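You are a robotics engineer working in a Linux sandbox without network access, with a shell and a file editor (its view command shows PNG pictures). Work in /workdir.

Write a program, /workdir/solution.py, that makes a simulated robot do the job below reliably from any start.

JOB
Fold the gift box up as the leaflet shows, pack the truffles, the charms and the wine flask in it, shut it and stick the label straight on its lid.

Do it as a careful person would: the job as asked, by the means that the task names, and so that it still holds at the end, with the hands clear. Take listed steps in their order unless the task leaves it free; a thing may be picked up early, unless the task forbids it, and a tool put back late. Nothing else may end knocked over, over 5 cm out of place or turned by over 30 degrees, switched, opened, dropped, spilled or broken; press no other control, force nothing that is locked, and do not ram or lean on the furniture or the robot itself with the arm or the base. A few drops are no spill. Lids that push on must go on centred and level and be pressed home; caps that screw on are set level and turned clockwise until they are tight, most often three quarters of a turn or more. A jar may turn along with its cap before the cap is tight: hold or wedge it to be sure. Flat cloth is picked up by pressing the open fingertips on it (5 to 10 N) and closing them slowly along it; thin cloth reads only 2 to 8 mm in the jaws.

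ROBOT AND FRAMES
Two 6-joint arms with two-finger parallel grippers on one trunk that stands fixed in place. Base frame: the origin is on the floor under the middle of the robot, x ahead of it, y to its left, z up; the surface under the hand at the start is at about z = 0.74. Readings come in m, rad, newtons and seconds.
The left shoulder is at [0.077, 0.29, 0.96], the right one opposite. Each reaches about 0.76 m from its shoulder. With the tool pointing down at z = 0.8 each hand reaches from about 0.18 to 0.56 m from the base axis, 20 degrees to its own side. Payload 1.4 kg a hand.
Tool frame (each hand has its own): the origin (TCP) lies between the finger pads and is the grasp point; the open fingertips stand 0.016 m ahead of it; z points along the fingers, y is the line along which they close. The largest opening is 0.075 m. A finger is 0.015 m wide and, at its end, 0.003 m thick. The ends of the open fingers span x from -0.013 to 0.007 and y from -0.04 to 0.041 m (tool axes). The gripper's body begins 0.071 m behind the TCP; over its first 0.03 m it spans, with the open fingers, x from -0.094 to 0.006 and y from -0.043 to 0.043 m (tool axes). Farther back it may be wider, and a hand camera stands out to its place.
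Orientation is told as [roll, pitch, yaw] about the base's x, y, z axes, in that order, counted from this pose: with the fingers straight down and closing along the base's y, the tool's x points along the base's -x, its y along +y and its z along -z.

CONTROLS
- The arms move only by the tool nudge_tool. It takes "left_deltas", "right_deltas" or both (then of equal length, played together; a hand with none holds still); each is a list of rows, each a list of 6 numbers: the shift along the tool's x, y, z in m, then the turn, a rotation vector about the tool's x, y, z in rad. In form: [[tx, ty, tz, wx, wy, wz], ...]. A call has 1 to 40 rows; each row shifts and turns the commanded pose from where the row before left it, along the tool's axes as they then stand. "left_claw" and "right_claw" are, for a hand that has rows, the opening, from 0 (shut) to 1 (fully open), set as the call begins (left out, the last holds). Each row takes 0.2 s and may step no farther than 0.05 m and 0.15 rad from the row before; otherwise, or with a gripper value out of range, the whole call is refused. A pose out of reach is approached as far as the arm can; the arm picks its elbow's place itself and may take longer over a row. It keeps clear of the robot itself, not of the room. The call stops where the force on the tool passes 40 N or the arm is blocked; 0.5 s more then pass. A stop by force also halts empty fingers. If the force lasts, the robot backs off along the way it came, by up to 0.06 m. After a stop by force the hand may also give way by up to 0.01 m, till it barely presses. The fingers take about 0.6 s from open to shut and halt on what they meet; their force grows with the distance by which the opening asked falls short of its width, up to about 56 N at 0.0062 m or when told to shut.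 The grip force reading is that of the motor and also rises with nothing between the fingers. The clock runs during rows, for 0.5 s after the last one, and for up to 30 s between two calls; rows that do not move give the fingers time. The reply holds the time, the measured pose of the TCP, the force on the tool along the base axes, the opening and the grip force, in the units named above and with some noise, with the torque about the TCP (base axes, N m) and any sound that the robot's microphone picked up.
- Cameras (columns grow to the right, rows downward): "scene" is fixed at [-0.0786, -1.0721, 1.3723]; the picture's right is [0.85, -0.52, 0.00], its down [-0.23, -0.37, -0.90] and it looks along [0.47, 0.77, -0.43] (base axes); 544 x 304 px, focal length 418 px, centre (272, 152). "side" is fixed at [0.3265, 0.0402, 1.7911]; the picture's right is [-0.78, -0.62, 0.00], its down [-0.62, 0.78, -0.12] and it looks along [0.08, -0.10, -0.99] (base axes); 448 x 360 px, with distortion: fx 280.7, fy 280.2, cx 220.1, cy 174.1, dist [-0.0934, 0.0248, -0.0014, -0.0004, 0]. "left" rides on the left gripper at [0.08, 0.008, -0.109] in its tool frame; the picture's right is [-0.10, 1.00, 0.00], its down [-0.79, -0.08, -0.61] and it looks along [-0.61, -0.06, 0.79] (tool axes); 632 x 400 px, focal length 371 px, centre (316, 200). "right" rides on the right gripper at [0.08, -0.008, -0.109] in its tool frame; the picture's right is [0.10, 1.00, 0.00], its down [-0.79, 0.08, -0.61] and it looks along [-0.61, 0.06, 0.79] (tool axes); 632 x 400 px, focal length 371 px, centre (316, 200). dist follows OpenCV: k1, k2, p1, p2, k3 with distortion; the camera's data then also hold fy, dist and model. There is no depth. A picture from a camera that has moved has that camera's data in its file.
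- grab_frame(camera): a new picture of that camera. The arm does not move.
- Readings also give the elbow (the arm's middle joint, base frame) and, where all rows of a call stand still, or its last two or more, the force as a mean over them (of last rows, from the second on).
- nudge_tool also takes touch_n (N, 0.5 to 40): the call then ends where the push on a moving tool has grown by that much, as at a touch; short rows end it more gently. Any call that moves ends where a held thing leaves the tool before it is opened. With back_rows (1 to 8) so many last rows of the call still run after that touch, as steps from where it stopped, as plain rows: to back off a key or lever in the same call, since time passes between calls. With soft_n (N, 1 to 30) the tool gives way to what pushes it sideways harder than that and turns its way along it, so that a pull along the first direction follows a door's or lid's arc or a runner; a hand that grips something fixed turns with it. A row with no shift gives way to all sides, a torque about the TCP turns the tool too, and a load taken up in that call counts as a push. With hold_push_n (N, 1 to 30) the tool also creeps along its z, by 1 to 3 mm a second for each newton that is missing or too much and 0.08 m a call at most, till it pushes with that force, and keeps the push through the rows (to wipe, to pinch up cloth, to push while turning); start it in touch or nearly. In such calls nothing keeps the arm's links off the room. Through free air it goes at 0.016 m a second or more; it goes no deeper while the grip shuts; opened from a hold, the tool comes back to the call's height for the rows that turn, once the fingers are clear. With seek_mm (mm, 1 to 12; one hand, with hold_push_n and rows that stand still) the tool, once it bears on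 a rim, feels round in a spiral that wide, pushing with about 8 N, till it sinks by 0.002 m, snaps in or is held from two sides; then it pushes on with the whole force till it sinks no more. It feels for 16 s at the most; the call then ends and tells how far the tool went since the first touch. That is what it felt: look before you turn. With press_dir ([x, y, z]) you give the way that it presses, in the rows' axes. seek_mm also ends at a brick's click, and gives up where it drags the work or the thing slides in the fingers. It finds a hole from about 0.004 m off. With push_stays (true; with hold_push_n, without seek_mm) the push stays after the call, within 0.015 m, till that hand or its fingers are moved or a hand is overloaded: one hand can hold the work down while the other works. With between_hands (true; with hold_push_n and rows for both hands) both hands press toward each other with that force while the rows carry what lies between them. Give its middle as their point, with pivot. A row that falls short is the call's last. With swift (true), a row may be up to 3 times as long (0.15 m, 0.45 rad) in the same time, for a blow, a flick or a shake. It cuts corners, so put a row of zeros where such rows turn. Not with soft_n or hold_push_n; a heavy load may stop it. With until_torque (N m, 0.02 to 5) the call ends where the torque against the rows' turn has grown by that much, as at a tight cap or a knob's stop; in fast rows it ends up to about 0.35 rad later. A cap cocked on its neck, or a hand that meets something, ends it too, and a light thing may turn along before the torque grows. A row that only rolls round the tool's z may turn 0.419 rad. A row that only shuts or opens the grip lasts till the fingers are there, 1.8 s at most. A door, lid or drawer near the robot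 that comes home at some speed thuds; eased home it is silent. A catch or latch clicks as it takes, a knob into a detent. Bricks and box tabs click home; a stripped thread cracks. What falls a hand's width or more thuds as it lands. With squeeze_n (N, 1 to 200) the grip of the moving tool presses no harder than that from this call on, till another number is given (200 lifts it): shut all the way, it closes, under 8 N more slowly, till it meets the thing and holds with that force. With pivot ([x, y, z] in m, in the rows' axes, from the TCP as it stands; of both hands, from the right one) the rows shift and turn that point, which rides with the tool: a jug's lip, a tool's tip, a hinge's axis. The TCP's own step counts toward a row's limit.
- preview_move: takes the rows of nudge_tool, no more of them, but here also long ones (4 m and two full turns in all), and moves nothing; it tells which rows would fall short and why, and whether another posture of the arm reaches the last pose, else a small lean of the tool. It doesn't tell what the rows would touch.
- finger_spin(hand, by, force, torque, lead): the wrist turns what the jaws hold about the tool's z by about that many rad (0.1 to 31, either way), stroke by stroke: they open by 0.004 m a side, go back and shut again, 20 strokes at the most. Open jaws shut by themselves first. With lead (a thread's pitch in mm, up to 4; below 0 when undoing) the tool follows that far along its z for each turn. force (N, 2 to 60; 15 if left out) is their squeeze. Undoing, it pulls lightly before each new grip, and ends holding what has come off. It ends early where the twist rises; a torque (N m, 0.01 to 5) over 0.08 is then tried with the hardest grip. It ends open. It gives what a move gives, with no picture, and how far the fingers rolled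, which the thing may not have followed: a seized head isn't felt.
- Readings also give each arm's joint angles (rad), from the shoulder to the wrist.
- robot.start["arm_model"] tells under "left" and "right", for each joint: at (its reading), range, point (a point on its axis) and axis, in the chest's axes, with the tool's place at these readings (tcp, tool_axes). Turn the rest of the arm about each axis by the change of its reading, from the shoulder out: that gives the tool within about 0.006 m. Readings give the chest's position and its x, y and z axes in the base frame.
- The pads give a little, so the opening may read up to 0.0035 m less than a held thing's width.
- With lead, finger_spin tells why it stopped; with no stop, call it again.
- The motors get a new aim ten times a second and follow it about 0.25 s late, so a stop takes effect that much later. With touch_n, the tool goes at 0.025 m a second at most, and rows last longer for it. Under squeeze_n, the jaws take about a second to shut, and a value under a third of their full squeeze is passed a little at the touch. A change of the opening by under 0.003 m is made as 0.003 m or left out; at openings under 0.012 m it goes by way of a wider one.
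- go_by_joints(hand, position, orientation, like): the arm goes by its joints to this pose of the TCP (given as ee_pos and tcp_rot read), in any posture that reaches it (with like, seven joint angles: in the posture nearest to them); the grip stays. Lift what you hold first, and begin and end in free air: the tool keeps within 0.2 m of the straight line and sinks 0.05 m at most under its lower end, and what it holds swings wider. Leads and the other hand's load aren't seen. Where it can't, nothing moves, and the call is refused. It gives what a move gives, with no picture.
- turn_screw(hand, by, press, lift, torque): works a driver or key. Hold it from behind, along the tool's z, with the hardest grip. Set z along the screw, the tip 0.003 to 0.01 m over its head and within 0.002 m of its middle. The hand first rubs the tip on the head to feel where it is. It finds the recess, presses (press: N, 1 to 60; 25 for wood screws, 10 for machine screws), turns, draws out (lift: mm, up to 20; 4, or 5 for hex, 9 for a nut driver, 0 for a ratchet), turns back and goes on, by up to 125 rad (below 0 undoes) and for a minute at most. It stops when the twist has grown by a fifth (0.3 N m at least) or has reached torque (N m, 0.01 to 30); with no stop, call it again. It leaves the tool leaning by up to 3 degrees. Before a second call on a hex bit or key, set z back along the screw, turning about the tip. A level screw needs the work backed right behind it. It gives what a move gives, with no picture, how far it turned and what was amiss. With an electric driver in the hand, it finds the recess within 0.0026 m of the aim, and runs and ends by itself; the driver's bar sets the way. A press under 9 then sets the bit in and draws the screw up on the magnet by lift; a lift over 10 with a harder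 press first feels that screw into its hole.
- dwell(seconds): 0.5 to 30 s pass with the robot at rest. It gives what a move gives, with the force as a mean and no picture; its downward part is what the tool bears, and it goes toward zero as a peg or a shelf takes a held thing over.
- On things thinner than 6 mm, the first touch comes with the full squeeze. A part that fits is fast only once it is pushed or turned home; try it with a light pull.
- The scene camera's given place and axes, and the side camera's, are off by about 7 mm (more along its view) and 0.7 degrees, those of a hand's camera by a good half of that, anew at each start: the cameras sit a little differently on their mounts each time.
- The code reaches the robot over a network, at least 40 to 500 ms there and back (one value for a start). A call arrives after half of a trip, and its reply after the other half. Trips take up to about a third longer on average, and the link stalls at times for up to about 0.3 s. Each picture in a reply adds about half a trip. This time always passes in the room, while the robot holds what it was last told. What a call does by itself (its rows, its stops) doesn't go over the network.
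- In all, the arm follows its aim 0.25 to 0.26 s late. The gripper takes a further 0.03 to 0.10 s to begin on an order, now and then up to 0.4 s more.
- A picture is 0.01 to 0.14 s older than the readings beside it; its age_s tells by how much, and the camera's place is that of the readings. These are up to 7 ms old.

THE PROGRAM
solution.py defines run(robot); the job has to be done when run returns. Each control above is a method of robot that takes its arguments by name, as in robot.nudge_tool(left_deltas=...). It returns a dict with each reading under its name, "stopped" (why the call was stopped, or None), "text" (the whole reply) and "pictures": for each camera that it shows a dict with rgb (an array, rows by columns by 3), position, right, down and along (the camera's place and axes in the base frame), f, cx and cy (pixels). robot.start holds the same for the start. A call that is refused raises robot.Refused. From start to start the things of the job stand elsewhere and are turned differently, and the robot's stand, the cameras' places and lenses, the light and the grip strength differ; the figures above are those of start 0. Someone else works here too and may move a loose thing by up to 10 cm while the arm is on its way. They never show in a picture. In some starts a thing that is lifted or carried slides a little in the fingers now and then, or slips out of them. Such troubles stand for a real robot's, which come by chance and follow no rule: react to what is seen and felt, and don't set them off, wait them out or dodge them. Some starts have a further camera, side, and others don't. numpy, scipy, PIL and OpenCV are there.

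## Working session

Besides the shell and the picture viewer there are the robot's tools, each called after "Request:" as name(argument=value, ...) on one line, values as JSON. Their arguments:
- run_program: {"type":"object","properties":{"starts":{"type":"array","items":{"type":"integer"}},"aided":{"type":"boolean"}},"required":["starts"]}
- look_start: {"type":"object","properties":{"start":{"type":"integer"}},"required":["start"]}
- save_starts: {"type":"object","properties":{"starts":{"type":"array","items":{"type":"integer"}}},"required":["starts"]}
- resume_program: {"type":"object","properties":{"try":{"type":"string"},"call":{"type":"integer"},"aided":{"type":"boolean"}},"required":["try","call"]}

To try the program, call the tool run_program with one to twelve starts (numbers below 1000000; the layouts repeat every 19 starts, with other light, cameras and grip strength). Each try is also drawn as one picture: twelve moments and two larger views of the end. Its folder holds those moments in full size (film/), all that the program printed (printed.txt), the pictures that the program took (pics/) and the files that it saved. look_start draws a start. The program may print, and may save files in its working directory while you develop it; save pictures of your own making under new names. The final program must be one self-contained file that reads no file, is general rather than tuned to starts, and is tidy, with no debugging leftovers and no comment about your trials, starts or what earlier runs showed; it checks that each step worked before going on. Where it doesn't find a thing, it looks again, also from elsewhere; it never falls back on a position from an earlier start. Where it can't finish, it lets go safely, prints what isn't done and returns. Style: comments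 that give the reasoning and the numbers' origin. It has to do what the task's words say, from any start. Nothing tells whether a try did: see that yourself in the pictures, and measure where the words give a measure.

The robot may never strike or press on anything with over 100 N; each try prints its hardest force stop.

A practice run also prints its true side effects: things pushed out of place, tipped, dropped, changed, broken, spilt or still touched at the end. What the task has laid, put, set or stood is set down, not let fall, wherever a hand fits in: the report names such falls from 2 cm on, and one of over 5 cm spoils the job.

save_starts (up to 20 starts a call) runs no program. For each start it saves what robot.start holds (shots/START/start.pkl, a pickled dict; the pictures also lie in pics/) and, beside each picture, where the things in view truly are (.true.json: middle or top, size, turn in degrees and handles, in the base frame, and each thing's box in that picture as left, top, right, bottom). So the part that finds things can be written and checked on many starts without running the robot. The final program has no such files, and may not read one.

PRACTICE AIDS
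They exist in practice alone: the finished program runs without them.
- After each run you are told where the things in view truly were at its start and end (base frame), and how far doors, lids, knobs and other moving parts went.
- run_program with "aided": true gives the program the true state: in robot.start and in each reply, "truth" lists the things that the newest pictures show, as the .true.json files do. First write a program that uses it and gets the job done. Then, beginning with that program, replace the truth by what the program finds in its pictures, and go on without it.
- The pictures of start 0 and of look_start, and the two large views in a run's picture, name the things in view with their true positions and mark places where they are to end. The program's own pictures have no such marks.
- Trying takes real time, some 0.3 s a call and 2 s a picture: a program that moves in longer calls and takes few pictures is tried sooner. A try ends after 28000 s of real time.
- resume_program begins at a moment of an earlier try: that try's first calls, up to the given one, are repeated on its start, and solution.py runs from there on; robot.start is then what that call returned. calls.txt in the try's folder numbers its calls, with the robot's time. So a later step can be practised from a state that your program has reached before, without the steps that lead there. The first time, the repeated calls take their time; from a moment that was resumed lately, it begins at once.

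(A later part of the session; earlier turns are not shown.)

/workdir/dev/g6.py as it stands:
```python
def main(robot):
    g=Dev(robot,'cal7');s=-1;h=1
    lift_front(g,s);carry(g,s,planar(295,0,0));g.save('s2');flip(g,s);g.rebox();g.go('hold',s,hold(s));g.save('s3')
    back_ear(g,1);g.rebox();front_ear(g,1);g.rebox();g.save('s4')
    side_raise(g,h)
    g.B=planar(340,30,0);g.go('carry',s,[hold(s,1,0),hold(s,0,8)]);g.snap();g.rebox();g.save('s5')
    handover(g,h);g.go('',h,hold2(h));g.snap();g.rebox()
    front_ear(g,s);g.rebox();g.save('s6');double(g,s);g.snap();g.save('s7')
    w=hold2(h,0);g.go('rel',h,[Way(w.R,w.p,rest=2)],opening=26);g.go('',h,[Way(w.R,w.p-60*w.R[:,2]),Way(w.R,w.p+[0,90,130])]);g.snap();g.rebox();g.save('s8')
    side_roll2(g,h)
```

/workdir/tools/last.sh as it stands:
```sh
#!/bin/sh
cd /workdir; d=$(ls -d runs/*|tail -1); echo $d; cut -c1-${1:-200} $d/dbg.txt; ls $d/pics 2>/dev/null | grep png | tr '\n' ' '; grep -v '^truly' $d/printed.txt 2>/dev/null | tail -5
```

Request:
resume_program(try="012_start7", call=19, aided=true)

```text
start 7: the program ran to its end; ended at 229 s after 104 calls; force stops 1, the hardest at 56 N; side effects: gift box left inner is still touched; picture: runs/049_start7/film.png
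truly, at the start (base frame, m): gift box middle [0.383, 0.024, 0.741], turned -70.0 degrees; truffles middle [0.388, 0.352, 0.753], turned 74.0 degrees; gift box inside top [0.387, 0.026, 0.743], turned -70.0 degrees; charms middle [0.47, 0.328, 0.753], turned 74.0 degrees; wine flask middle [0.307, 0.376, 0.755], turned 164.0 degrees; label middle [0.395, -0.358, 0.815], turned -105.0 degrees; gift box left inner wall middle [0.313, 0.218, 0.741], turned to 0.0 degrees (shut 90.0, open 0.0); gift box left wall top middle [0.326, 0.182, 0.741], turned to 0.0 degrees (shut 90.0, open 0.0); gift box left outer wall middle [0.339, 0.146, 0.741], turned to -0.0 degrees (shut 90.0, open 0.0); gift box front wall middle [0.297, -0.007, 0.741], turned to 0.0 degrees (shut 90.0, open 0.0); gift box right front ear middle [0.338, -0.115, 0.741], turned to -0.0 degrees (shut 90.0, open 0.0); gift box left back ear middle [0.429, 0.164, 0.741], turned to 0.0 degrees (shut 90.0, open 0.0); gift box left front ear middle [0.259, 0.101, 0.741], turned to -0.0 degrees (shut 90.0, open 0.0); gift tray middle [0.388, 0.352, 0.746], turned 74.0 degrees; gift box right outer wall middle [0.428, -0.097, 0.741], turned to -0.0 degrees (shut 90.0, open 0.0); gift box left lid wing middle [0.517, 0.189, 0.741], turned to 0.0 degrees (shut 90.0, open 0.0)
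truly, at the end (base frame, m): gift box middle [0.342, 0.023, 0.741], turned -89.0 degrees; truffles middle [0.388, 0.352, 0.753], turned 74.0 degrees; gift box inside top [0.346, 0.023, 0.743], turned -89.0 degrees; charms middle [0.47, 0.328, 0.753], turned 74.0 degrees; wine flask middle [0.307, 0.376, 0.755], turned 164.0 degrees; label middle [0.395, -0.358, 0.815], turned -105.0 degrees; gift box left wall top middle [0.34, 0.113, 0.814], turned to 70.4 degrees (shut 90.0, open 0.0); gift box right back ear middle [0.405, -0.091, 0.775], turned to 0.1 degrees (shut 90.0, open 0.0); gift box left inner wall middle [0.341, 0.075, 0.814], turned to 21.2 degrees (shut 90.0, open 0.0); gift box left front ear middle [0.31, 0.112, 0.775], turned to 89.6 degrees (shut 90.0, open 0.0); gift box left outer wall middle [0.34, 0.116, 0.777], turned to 90.0 degrees (shut 90.0, open 0.0); gift box right lid wing middle [0.413, -0.084, 0.867], turned to 1.5 degrees (shut 90.0, open 0.0); gift box right front ear middle [0.315, -0.069, 0.775], turned to 86.0 degrees (shut 90.0, open 0.0); gift box left back ear middle [0.375, 0.114, 0.778], turned to 89.6 degrees (shut 90.0, open 0.0); gift box right outer wall middle [0.345, -0.106, 0.742], turned to 0.3 degrees (shut 90.0, open 0.0); gift box front wall middle [0.287, 0.022, 0.777], turned to 92.4 degrees (shut 90.0, open 0.0)
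truly, parts that move: gift box left inner wall turns from 90 (shut) to 0 (open) degrees: 0 at the start, 0 to 21.2 on the way, 21.2 at the end; gift box left wall top turns from 90 (shut) to 0 (open) degrees: 0 at the start, 0 to 71.3 on the way, 70.4 at the end; gift box left outer wall turns from 90 (shut) to 0 (open) degrees: -0 at the start, -0 to 90.3 on the way, 90 at the end; gift box front wall turns from 90 (shut) to 0 (open) degrees: 0 at the start, -38 to 92.4 on the way, 92.4 at the end; gift box right front ear turns from 90 (shut) to 0 (open) degrees: -0 at the start, -0 to 148.7 on the way, 86 at the end; gift box left back ear turns from 90 (shut) to 0 (open) degrees: 0 at the start, 0 to 130.7 on the way, 89.6 at the end; gift box left front ear turns from 90 (shut) to 0 (open) degrees: -0 at the start, -0 to 142.4 on the way, 89.6 at the end; gift box right outer wall turns from 90 (shut) to 0 (open) degrees: -0 at the start, -4.1 to 2.3 on the way, 0.3 at the end
```

```bash
cd /workdir; tools/last.sh | grep -v '^ \+[LR] \|touch' | cut -c1-150
```

```text
runs/049_start7
sl R [-129.3  -47.4   -0.2] F[-7  1  4] w40 box(383 24 741 y20 t0)
in R [-126.7  -47.4    0.3] F[-12   0   3] w41 L [-10.0  -1.5  -5.0] F[ 7  2 27] w0 box(383 24 741 y20 t0)
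up R [-118.3  -47.7   34.0] F[-10   0   1] w41 F=28 box(383 24 741 y20 t0)
back R [-133.4  -47.9    4.1] F[0 1 1] w40 L [-4.3 -5.1 -1.9] F[ 1  2 24] w0 F=8 box(383 24 741 y20 t0)
in2 R [-125.4  -48.8    2.3] F[-5  1  2] w41 L [-8.6 -2.9 -3.1] F[ 7  4 24] w0 F=8 box(383 24 741 y20 t0)
up R [-115.4  -49.0   29.8] F[-6 -1 -1] w41 F=32 box(383 24 741 y20 t0)
up R [-85.0 -50.1  41.4] F[-7 -2  2] w40 L [-6.3 -4.3 -2.6] F[ 2  3 24] w0 F=62 box(383 24 741 y20 t0)
fork R [-73.0 -59.6  25.0] F[-2  2  0] w20 L [-3.7 -6.2 -0.5] F[ 2  2 18] w0 F=61 box(384 24 741 y20 t0)
grip R [-68.5 -59.7  26.3] F[-1  1  0] w2 F=73 box(383 24 741 y20 t0)
carry R [-58.0 -57.4  33.6] F[ 1  1 -1] w2 B=2 F=70 box(306 3 744 y1 t3)
down R [-52.5 -58.3  30.5] F[-2 -1  2] w2 F=82 box(306 2 743 y1 t1)
SAVED s2 call 37
hold L [112.8  87.3  -2.4] F[ 2  0 24] w0 F=82 box(306 2 742 y1 t1)
f30 R [-37.6 -64.2  84.1] F[-6 -3  0] w2 B=25 F=67 L=2 box(315 -2 771 y3 t27)
f66 R [ 18.2 -65.9 129.0] F[-7 -4  3] w2 B=63 F=34 box(342 -2 793 y4 t64)
f102 R [ 66.3 -65.8 136.7] F[-5 -1 12] w2 B=88 F=15 box(365 -1 798 y4 t88) lo=2
off L [150.3 140.4  71.4] F[-4  1  0] w0 F=14 box(366 -1 798 y3 t88)
off L [129.6 269.4 189.3] F[3 1 0] w0 B=88 F=14 box(367 -1 798 y3 t88)
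f122 R [104.1 -63.2 130.6] F[ 0 -1 17] w2 B=107 F=-6 box(389 0 796 y2 t108)
f143 R [139.1 -60.1  99.2] F[ 3  1 13] w2 B=138 F=-38 box(403 5 780 y1 t138) ro=-4
b90 R [ 56.8 -60.6 139.8] F[2 1 0] w2 B=92 F=7 box(359 1 798 y1 t92)
b0 R [-56.3 -58.2  30.2] F[ 0 -1  3] w2 B=65 F=83 box(313 5 742 y2 t1)
hold R [-60.2 -62.3  27.7] F[-3  1 10] w2 B=65 F=90 box(313 5 742 y2 t0)
SAVED s3 call 53
be90 L [16.4 93.7 29.4] F[ 1  1 -2] w0 B=79 F=90 box(313 5 741 y2 t0) lbe=89
be138 L [32.7 65.1 33.7] F[-1  1  3] w0 B=67 F=90 box(313 5 741 y2 t0) lbe=131
fe144 L [-35.3  64.5  43.6] F[-1  2  1] w0 B=67 F=91 box(315 3 741 y1 t0) lbe=75 lfe=142
SAVED s4 call 75
tilt R [-53.9 -67.6  44.4] F[0 1 0] w2 L [-16.2 256.5  90.0] F[-3 -2  0] w65 B=68 F=83 box(321 -3 754 y1 t7) lfe=82 ro=2
under L [-16.6 221.6   9.8] F[ 2  1 -3] w65 F=83 box(321 -3 754 y1 t7) lbe=75 lfe=82 ro=2
lower R [-56.9 -66.2  26.9] F[-1 -4 20] w2 L [-14.8 215.2  25.0] F[ 2  2 -1] w65 F=90 box(322 -2 741 y0 t0) lbe=75 lfe=82 li=5 lo=10 lt=6
o20 L [-15.5 199.8  38.8] F[ 2  2 -2] w65 F=90 box(322 -2 741 y0 t0) lbe=75 lfe=82 li=8 lo=14 lt=9
o30 L [-16.3 181.6  53.6] F[ 1  2 -1] w65 F=90 box(322 -2 741 y1 t0) lbe=75 lfe=82 li=8 lo=24 lt=8
o45 L [-15.6 161.0  72.5] F[-1  1  0] w65 F=89 box(322 -2 741 y1 t0) lbe=75 lfe=85 li=6 lo=40 lt=7
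o60 L [-16.2 139.2  86.1] F[ 2  2 -1] w65 F=89 box(322 -2 741 y1 t0) lbe=75 lfe=87 li=5 lo=56 lt=6
o78 L [-15.8 111.4  96.3] F[-2  2 -1] w65 F=89 box(322 -2 741 y1 t0) lbe=82 lfe=88 li=4 lo=73 lt=5
out L [-16.2 235.9 142.0] F[ 1  1 -2] w65 B=68 F=89 box(322 -2 741 y1 t0) lfe=84
carry R [-59.1 -67.1  27.2] F[-2 -3 12] w2 B=68 F=90 box(342 23 741 y0 t0) lfe=85
SAVED s5 call 87
grip L [-58.3  56.4  46.3] F[-1  1  0] w2 F=90 box(343 23 741 y0 t0) lbe=75 lfe=85 lo=35
rel R [-56.1 -62.6  27.6] F[0 2 0] w24 F=90 box(343 23 742 y0 t0) lbe=75 lfe=85 lo=35
fe144 R [-34.1 -64.3  42.8] F[3 0 0] w0 F=90 box(348 26 741 y2 t0) lbe=75 lfe=84 lo=35 rfe=149
SAVED s6 call 104
in R [  43.0 -101.3   76.0] F[ 2 -1 -1] w75 B=68 F=89 box(347 25 741 y2 t0) lbe=75 lfe=84 lo=35
push R [-22.1 -97.3  72.9] F[ 2  0 -2] w75 F=89 box(347 25 742 y1 t0) lbe=79 lfe=83 lo=30 rfe=86
land R [-24.8 -99.8  52.2] F[ 3 -1 16] w74 B=87 F=90 box(347 25 741 y1 t0) lbe=78 lfe=83 lo=26 rfe=86
SAVED s7 call 109
rel L [-57.3  55.8  46.8] F[0 1 0] w26 B=87 F=90 box(347 25 742 y1 t0) lbe=76 lfe=83 lo=24 rfe=86
SAVED s8 call 112
o L [-36.2  93.5 123.6] F[-1  2  0] w0 box(346 25 742 y1 t0) lfe=89 li=4 lo=87 lt=5 rfe=86
sh L [-36.5  86.6 122.4] F[2 0 0] w0 box(346 25 742 y1 t0) lfe=89 li=3 lo=73 lt=4 rfe=86
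open L [-36.7  86.5 121.1] F[ 1  0 -1] w75 box(346 25 742 y1 t0) lfe=90 li=4 lo=90 lt=5 rfe=86
i110 L [-36.6  74.4 117.7] F[-2  3  1] w75 box(346 25 742 y1 t0) lfe=90 li=11 lo=90 lt=13 rfe=86
i130 L [-36.6  61.7 108.8] F[-1  2  2] w75 box(346 25 741 y1 t0) lbe=90 lfe=90 li=14 lo=90 lt=30 rfe=86
i150 L [-36.4  52.3  97.2] F[-2  2  2] w75 box(346 25 741 y1 t0) lbe=90 lfe=90 li=14 lo=90 lt=48 rfe=86
i170 L [-36.5  48.3  83.0] F[-3  1  2] w75 box(346 25 741 y1 t0) lbe=90 lfe=90 li=13 lo=90 lt=69 rfe=86
i190 L [-39.1  46.7  72.6] F[ 2 10 27] w74 box(346 25 741 y1 t0) lbe=90 lfe=90 li=20 lo=90 lt=71 rfe=86
   !! stopped in row 2 (left hand): the force on the tool passed its limit at 56 N (the readings are from after the stop); the commanded pose is now t
i210 L [-40.5  83.4  70.5] F[ 1  4 15] w75 F=92 box(342 23 741 y1 t0) lbe=90 lfe=90 li=21 lo=90 lt=70 rfe=86
ABORT
048_scene.png 064_scene.png 068_scene.png 083_scene.png 097_scene.png 111_scene.png 118_scene.png 131_scene.png 137_scene.png 140_scene.png 152_scene.
```

```bash
cd /workdir; ls; ls src dev tools; wc -l src/* dev/steps.py dev/g6.py
```

```text
__pycache__
dev
pics
runs
shots
solution.py
src
start0
tools
v
dev:
__pycache__
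e1.py
e2.py
e3.py
e4.py
e5.py
e6.py
e7.py
e8.py
e9.py
f1.py
f2.py
f3.py
f4.py
f5.py
f6.py
g1.py
g2.py
g3.py
g4.py
g5.py
g6.py
k0.py
m0.py
m1.py
m2.py
steps.py

src:
a_geom.py
b_arm.py
x_dev.py

tools:
__pycache__
cal1.py
cal2.py
cal3.py
cal4.py
chk.py
fit0.py
half.json
kin.py
last.sh
layouts.py
mk.sh
mkstate.py
mont.py
mos.py
rect.py
selfcol.py
tips.py
up.py
  159 src/a_geom.py
  150 src/b_arm.py
   65 src/x_dev.py
   99 dev/steps.py
   10 dev/g6.py
  483 total
```

```bash
cd /workdir; cat src/a_geom.py src/b_arm.py src/x_dev.py
```

```text
import cv2
import numpy as np
from scipy.ndimage import map_coordinates
from scipy.optimize import least_squares
from scipy.spatial.transform import Rotation

# Lengths are in mm and angles in degrees, unless a name says otherwise.
# The "box frame" has its origin under the middle of the box's floor, X toward
# the lid (away from the robot), Y to the left and Z up from the table.
LEFT, RIGHT = 1, -1
NAME = {LEFT: "left", RIGHT: "right"}
TABLE_Z = 740.0
FINGERS_DOWN = np.diag([-1.0, 1.0, -1.0])
TIP = np.array([0.0, 0.0, 16.0])        # end of the shut fingers, tool frame
OPENING = 75.0


# ---------------------------------------------------------------- rigid motions

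def expm(rotvec):
    return cv2.Rodrigues(np.asarray(rotvec, float))[0]


def logm(R):
    return Rotation.from_matrix(R).as_rotvec()


def pose(R=None, p=(0, 0, 0)):
    T = np.eye(4)
    if R is not None:
        T[:3, :3] = R
    T[:3, 3] = p
    return T


def inv(T):
    return pose(T[:3, :3].T, -T[:3, :3].T @ T[:3, 3])


def apply(T, points):
    return np.asarray(points, float) @ T[:3, :3].T + T[:3, 3]


def turn_z(angle):
    return expm([0, 0, np.radians(angle)])


def planar(x, y, yaw, z=TABLE_Z):
    return pose(turn_z(yaw), (x, y, z))


def yaw_of(T):
    return np.degrees(np.arctan2(T[1, 0], T[0, 0]))


def cosd(a):
    return np.cos(np.radians(a))


def sind(a):
    return np.sin(np.radians(a))


def attitude(yaw, lean_x=0.0, lean_y=0.0):
    """Fingers down and turned by yaw; then the wrist leans toward +X and +Y."""
    return expm(np.radians([-lean_y, lean_x, 0])) @ turn_z(yaw) @ FINGERS_DOWN


class Chain:
    """One arm's kinematics, from the model that the robot gives at the start."""
    JOINTS = [0, 1, 3, 4, 5, 6]         # the third of the seven readings is a dummy

    def __init__(self, model, chest):
        self.at = np.array(model["at"])[self.JOINTS]
        self.range = np.array(model["range"])[self.JOINTS]
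        self.points = apply(chest, 1e3 * np.array(model["point"])[self.JOINTS])
        axes = np.array(model["axis"])[self.JOINTS] @ chest[:3, :3].T
        self.axes = axes / np.linalg.norm(axes, axis=1)[:, None]
        R = Rotation.from_matrix(np.array(model["tool_axes"]).T).as_matrix()
        self.tool = chest @ pose(R, 1e3 * np.array(model["tcp"]))

    def forward(self, q):
        """The tool's pose, the Jacobian and a point on each joint's axis."""
        T, axes, points = np.eye(4), [], []
        for axis, point, angle in zip(self.axes, self.points, q - self.at):
            axes.append(T[:3, :3] @ axis)
            points.append(apply(T, point))
            R = expm(axis * angle)
            T = T @ pose(R, point - R @ point)
        T, axes, points = T @ self.tool, np.array(axes), np.array(points)
        return T, np.vstack([np.cross(axes, T[:3, 3] - points).T, axes.T]), points

    def inverse(self, goal, q):
        """Joint angles for a pose, searched from q, and what is left over in mm."""
        scale = np.array([1, 1, 1, 300, 300, 300.0])
        for _ in range(40):
            T, J, _ = self.forward(q)
            e = scale * np.r_[goal[:3, 3] - T[:3, 3], logm(goal[:3, :3] @ T[:3, :3].T)]
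            if np.abs(e).max() < 0.01:
                break
            J = J * scale[:, None]
            step = np.linalg.solve(J.T @ J + 10 * np.eye(6), J.T @ e)
            q = np.clip(q + step * min(1, 0.4 / np.abs(step).max()), *self.range.T)
        return q, np.linalg.norm(e)


# ---------------------------------------------------------------- the box blank

def _both(half):
    return half + [(x, -y) for x, y in half[::-1]]


def _make_panels():
    """name: (parent, point on the crease, axis that folds it up, flat outline)."""
    panels = {
        "floor": (None, None, None, _both([(-56.5, 93.4), (56.5, 93.4)])),
        "front": ("floor", (-56.5, 0), (0, 1), _both([(-127.5, 90), (-56.5, 90)])),
        "back": ("floor", (56.5, 0), (0, -1), _both([(56.5, 90), (127.5, 90)])),
        "lid": ("back", (127.5, 0), (0, -1), _both([(127.5, 82), (237, 82)])),
        "tuck": ("lid", (237, 0), (0, -1),
                 _both([(237, 77), (278, 77), (289, 74), (297, 66), (300, 55)])),
    }
    ear = [(60, 90), (60, 140.5), (110, 140.5), (123.5, 117), (125.5, 90)]
    wing = [(129, 82), (130.5, 92), (135, 103), (142, 114), (151, 125), (162, 135),
            (175, 144), (208, 144), (230, 82)]
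    for s in (LEFT, RIGHT):
        for name, parent, y, outline in (
                ("front ear", "front", 90, [(-x, y) for x, y in ear]),
                ("back ear", "back", 90, ear),
                ("wing", "lid", 82, wing),
                ("outer", "floor", 93.4, [(-58, 93.4), (-58, 164.4), (58, 164.4), (58, 93.4)]),
                ("top", ("outer", s), 164.4, [(-56, 164.4), (-55, 171.2), (55, 171.2), (56, 164.4)]),
                ("inner", ("top", s), 171.2,
                 [(-55, 171.2), (-51.5, 239.5), (51.5, 239.5), (55, 171.2)])):
            panels[name, s] = (parent, (0, s * y), (s, 0), [(u, s * v) for u, v in outline])
    return panels


PANELS = _make_panels()


def panel_poses(angles):
    """For each panel, the motion from its flat place to its folded one."""
    poses = {}
    for name, (parent, point, axis, _) in PANELS.items():
        if parent is None:
            poses[name] = np.eye(4)
            continue
        R = expm(np.radians(angles.get(name, 0.0)) * np.array([*axis, 0.0]))
        p = np.array([*point, 1.0])
        poses[name] = poses[parent] @ pose(R, p - R @ p)
    return poses


def lowest(R, width=0.0):
    """The corner of the fingertips (11 mm wide, 3 mm thick) that touches down first."""
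    corners = np.array([(x, g * (width / 2 + 2.5), 16) for x in (-6, 5.5) for g in (-1, 1)])
    heights = corners @ R[2]
    return corners[heights < heights.min() + 0.3].mean(0)


# ---------------------------------------------------------------- moving the arms

# Joint stiffness in N mm/rad: the motors' gains (from the lag of the readings
# under load), less a quarter for the links' own flex.
STIFFNESS = 0.75e3 * np.array([300, 330, 400, 17, 14, 10.0])


class Way:
    """A waypoint: the tool's point `point` is at p, and exerts `force` (N) there.

    `step` is the travel per row of 0.2 s on the way to it, `rest` the rows spent there.
    """

    def __init__(self, R, p, point=TIP, force=(0, 0, 0), step=40.0, rest=0):
        self.R, self.p = R, np.array(p, float)
        self.point, self.force = np.array(point, float), np.array(force, float)
        self.step, self.rest = step, rest

    def pose(self):
        return pose(self.R, self.p - self.R @ self.point)

    def within(self, frame):
        R = frame[:3, :3]
        return Way(R @ self.R, apply(frame, self.p), self.point, R @ self.force,
                   self.step, self.rest)

    def rows_from(self, last):
        travel = np.linalg.norm(self.p - apply(last.pose(), self.point))
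        turn = np.linalg.norm(logm(last.R.T @ self.R))
        load = np.linalg.norm(self.force - last.force)
        return max(1, int(np.ceil(max(travel / self.step, turn / 0.125, load / 8) - 1e-6)))

    def blend(self, last, t):
        start = apply(last.pose(), self.point)
        return Way(last.R @ expm(t * logm(last.R.T @ self.R)), start + t * (self.p - start),
                   self.point, last.force + t * (self.force - last.force))


class Arm:
    """One arm: what it was told, what it reads and where it truly is."""

    def __init__(self, side, reply):
        self.side, self.name = side, NAME[side]
        chest = pose(np.array(reply["chest axes"]).T, 1e3 * np.array(reply["chest position"]))
        self.chain = Chain(reply["arm_model"][self.name], chest)
        self.offsets = np.zeros(6)      # true joint angles less the readings
        self.shift = np.zeros(3)        # what is left over near the present work
        self.mount = None               # the hand camera's pose in the tool frame
        self.update(reply)
        self.rebase()

    def update(self, reply):
        R = Rotation.from_euler("xyz", reply[self.name + "_tcp_rot"]).as_matrix()
        self.read = pose(R @ FINGERS_DOWN, 1e3 * np.array(reply[self.name + "_ee_pos"]))
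        self.q = np.array(reply[self.name + "_joint angles"])[Chain.JOINTS]
        self.width = 1e3 * reply[self.name + "_width"]
        self.felt = np.array(reply[self.name + "_force"])

    def rebase(self):
        """After a stop the robot counts its rows from where the tool has got to."""
        self.told, self.q_told = self.read, self.q + self.offsets
        T = self.true()
        self.way = Way(T[:3, :3], apply(T, TIP))

    def true(self):
        T = self.chain.forward(self.q + self.offsets)[0]
        return pose(None, self.shift) @ T @ inv(self.chain.forward(self.q)[0]) @ self.read

    def command(self, way):
        """The pose to ask for: the soft joints must be aimed past a point to push on it."""
        q, _ = self.chain.inverse(pose(None, -self.shift) @ way.pose(), self.q_told)
        self.q_told = q
        wrench = np.r_[way.force, np.cross(way.R @ way.point, way.force)]
        q = q + self.chain.forward(q)[1].T @ wrench / STIFFNESS
        return self.chain.forward(q - self.offsets)[0]


class Rig:
    """Plays lists of waypoints on one arm or both."""

    def __init__(self, robot):
        self.robot = robot
        self.arm = {s: Arm(s, robot.start) for s in NAME}

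    def call(self, tool, **arguments):
        reply = getattr(self.robot, tool)(**arguments)
        for arm in self.arm.values():
            arm.update(reply)
        return reply

    def play(self, paths, frame=np.eye(4), opening=None, **options):
        """Moves through paths = {side: [Way, ...]}; tells whether nothing stopped it.

        Two paths run in step, waypoint by waypoint. `opening` = {side: mm} is set first.
        """
        poses = {s: [self.arm[s].told] for s in paths}
        for k in range(max(map(len, paths.values()))):
            ways = {s: path[k].within(frame) if k < len(path) else self.arm[s].way
                    for s, path in paths.items()}
            n = max(way.rows_from(self.arm[s].way) for s, way in ways.items())
            rest = max(path[k].rest for path in paths.values() if k < len(path))
            for s, way in ways.items():
                arm = self.arm[s]
                poses[s] += [arm.command(way.blend(arm.way, (i + 1) / n)) for i in range(n)]
                poses[s] += [poses[s][-1]] * rest
                arm.way = way
        rows = self._rows(poses)
        for s, width in (opening or {}).items():
            options[NAME[s] + "_claw"] = float(np.clip(width / OPENING, 0, 1))
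        for first in range(0, len(rows[next(iter(paths))]), 40):
            deltas = {NAME[s] + "_deltas": rows[s][first:first + 40] for s in paths}
            reply = self.call("nudge_tool", **deltas, **options)
            short = [s for s in paths if NAME[s] + " hand out of reach" in reply["text"]]
            if reply["stopped"] or short:
                for s in paths:
                    if reply["stopped"] or s in short:
                        self.arm[s].rebase()
                    else:
                        self.arm[s].told = self._after(poses[s][0], rows[s][:first + 40])
                return False
        for s in paths:
            self.arm[s].told = poses[s][-1]
        return True

    @staticmethod
    def _rows(poses):
        """Steps between successive poses, split where one is too long for a row."""
        rows = {s: [] for s in poses}
        for k in range(1, len(next(iter(poses.values())))):
            steps = {s: inv(p[k - 1]) @ p[k] for s, p in poses.items()}
            n = max(1 + int(max(np.linalg.norm(d[:3, 3]) / 49,
                                np.linalg.norm(logm(d[:3, :3])) / 0.148))
                    for d in steps.values())
            for s, d in steps.items():
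                turn = logm(d[:3, :3]) / n
                rows[s] += [[*map(float, expm(-turn * i) @ d[:3, 3] / n / 1e3), *map(float, turn)]
                            for i in range(n)]
        return rows

    @staticmethod
    def _after(T, rows):
        for row in rows:
            T = T @ pose(expm(row[3:]), 1e3 * np.array(row[:3]))
        return T

    def move(self, side, ways, frame=np.eye(4), opening=None, **options):
        opening = None if opening is None else {side: opening}
        return self.play({side: ways}, frame, opening, **options)

import pickle,sys
np.set_printoptions(precision=1,floatmode='fixed',suppress=True,linewidth=170)
LOG=open('dbg.txt','w')
def dbg(*a): print(*a,file=LOG,flush=True)
SHORT={'front wall':('F','front'),'back wall':('B','back'),'lid':('L','lid'),'tuck flap':('T','tuck')}
for s_ in NAME:
    for n_,k_,p_ in(('front ear','fe','front ear'),('back ear','be','back ear'),('outer wall','o','outer'),('wall top','t','top'),('inner wall','i','inner'),('lid wing','w','wing')): SHORT[NAME[s_]+' '+n_]=(NAME[s_][0]+k_,(p_,s_))
def truth_text(tr):
    o=[]
    for t in tr or []:
        n=t['name'][9:]
        if n in SHORT and abs(t['now'])>1.9: o.append('%s=%.0f'%(SHORT[n][0],t['now']))
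        if t['name']=='gift box': o.append('box(%.0f %.0f %.0f y%.0f t%.0f)'%(*np.array(t['centre'])*1e3,t['yaw']+90,t['tilt']))
    return ' '.join(sorted(o))
def truth_box(tr):
    T={t['name']:t for t in tr};b=T['gift box'];return planar(b['centre'][0]*1e3,b['centre'][1]*1e3,b['yaw']+90)
class Abort(Exception): pass
def run(robot):
    try: main(robot)
    except Abort: pass
class Dev(Rig):
    lax=False
    """truth-driven rig for experiments"""
    def __init__(s,robot,f=None,base=19):
        s.base=base
        s.robot=robot;s.truth=robot.start.get('truth');s.ang={}
        if f and f.startswith('cal'):
            st=pickle.load(open('/workdir/v/state%s.pkl'%f[3:],'rb'));r=dict(robot.start);r['arm_model']=st['model'];s.arm={k:Arm(k,r) for k in NAME}
            for k,a in s.arm.items():
                a.offsets=st['off'][a.name];a.mount=pose(st['X'][a.name][:3,:3],st['X'][a.name][:3,3]*1e3);a.rebase();c=st['cmd'][a.name];a.told=pose(c[:3,:3],c[:3,3]*1e3)
        elif f: s.arm=pickle.load(open('/workdir/runs/%s.pkl'%f,'rb'));s.arm={k:s.unp(v) for k,v in s.arm.items()}
        s.B=truth_box(s.truth)
    def unp(s,d):
        a=Arm.__new__(Arm);a.__dict__.update(d);c=Chain.__new__(Chain);c.__dict__.update(d['chain']);a.chain=c;w=Way.__new__(Way);w.__dict__.update(d['way']);a.way=w;return a
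    def save(s,name):
        pickle.dump({k:dict(a.__dict__,chain=a.chain.__dict__,way=a.way.__dict__) for k,a in s.arm.items()},open(name+'.pkl','wb'));dbg('SAVED',name,'call',s.base+s.robot._n-1)
    def call(s,tool,**k):
        r=Rig.call(s,tool,**k) if tool!='grab_frame' else s.robot.grab_frame(**k)
        s.truth=r.get('truth') or s.truth;s.reply=r
        for t in s.truth:
            if t['name'][9:] in SHORT: s.ang[SHORT[t['name'][9:]][0]]=t['now']
        ex=[l for l in r['text'].split('\n') if not l.startswith(('left_','right_','chest','time_s','left joints','right joints','stops so far'))]
        if ex and tool!='grab_frame': dbg('   !!',' '.join(ex)[:230])
        return r
    def snap(s,c='scene'): return s.call('grab_frame',camera=c)['pictures'][c]
    def rebox(s): s.B=truth_box(s.truth)
    def tip(s,k,pt=None): return apply(inv(s.B)@s.arm[k].true(),s.arm[k].way.point if pt is None else pt)
    def go(s,tag,k,ways,opening=None,**o):
        P=k if isinstance(k,dict) else {k:ways if isinstance(ways,list) else [ways]}
        ok=s.play(P,s.B,opening if isinstance(opening,dict) or opening is None else {k:opening},**o)
        if tag is not None: dbg(tag,*['%s %s F%s w%.0f'%('LR'[h<0],s.tip(h),(s.B[:3,:3].T@s.arm[h].felt).round().astype(int),s.arm[h].width) for h in P],truth_text(s.truth))
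        if not ok and not s.lax: dbg('ABORT');s.snap();raise Abort
        return ok
    def touch(s,k,R,xy,z0=0,pt=TIP,F=10):
        """press on a known height and correct the arm's z; k may be a dict side->(R,xy,pt)"""
        D=k if isinstance(k,dict) else {k:(R,xy,pt)}
        for i in range(3):
            s.go(None,{k:[Way(R,(*xy,z0+4),pt,step=12),Way(R,(*xy,z0),pt,(0,0,-F),step=4,rest=2)] for k,(R,xy,pt) in D.items()},None);ok=True
            for k in D:
                a=s.arm[k];T=a.true();low=min(apply(T,(x,g*(a.width/2+y),16))[2] for x in(-6,5.5) for g in(-1,1) for y in(0,2.5))-TABLE_Z
                dz=z0-low-.13*max(a.felt[2],0)
                if a.felt[2]<4: dz+=1;ok=False
                a.shift[2]+=dz;dbg('  touch',k,'dz %.1f Fz %.1f'%(dz,a.felt[2]))
            if ok: break
```

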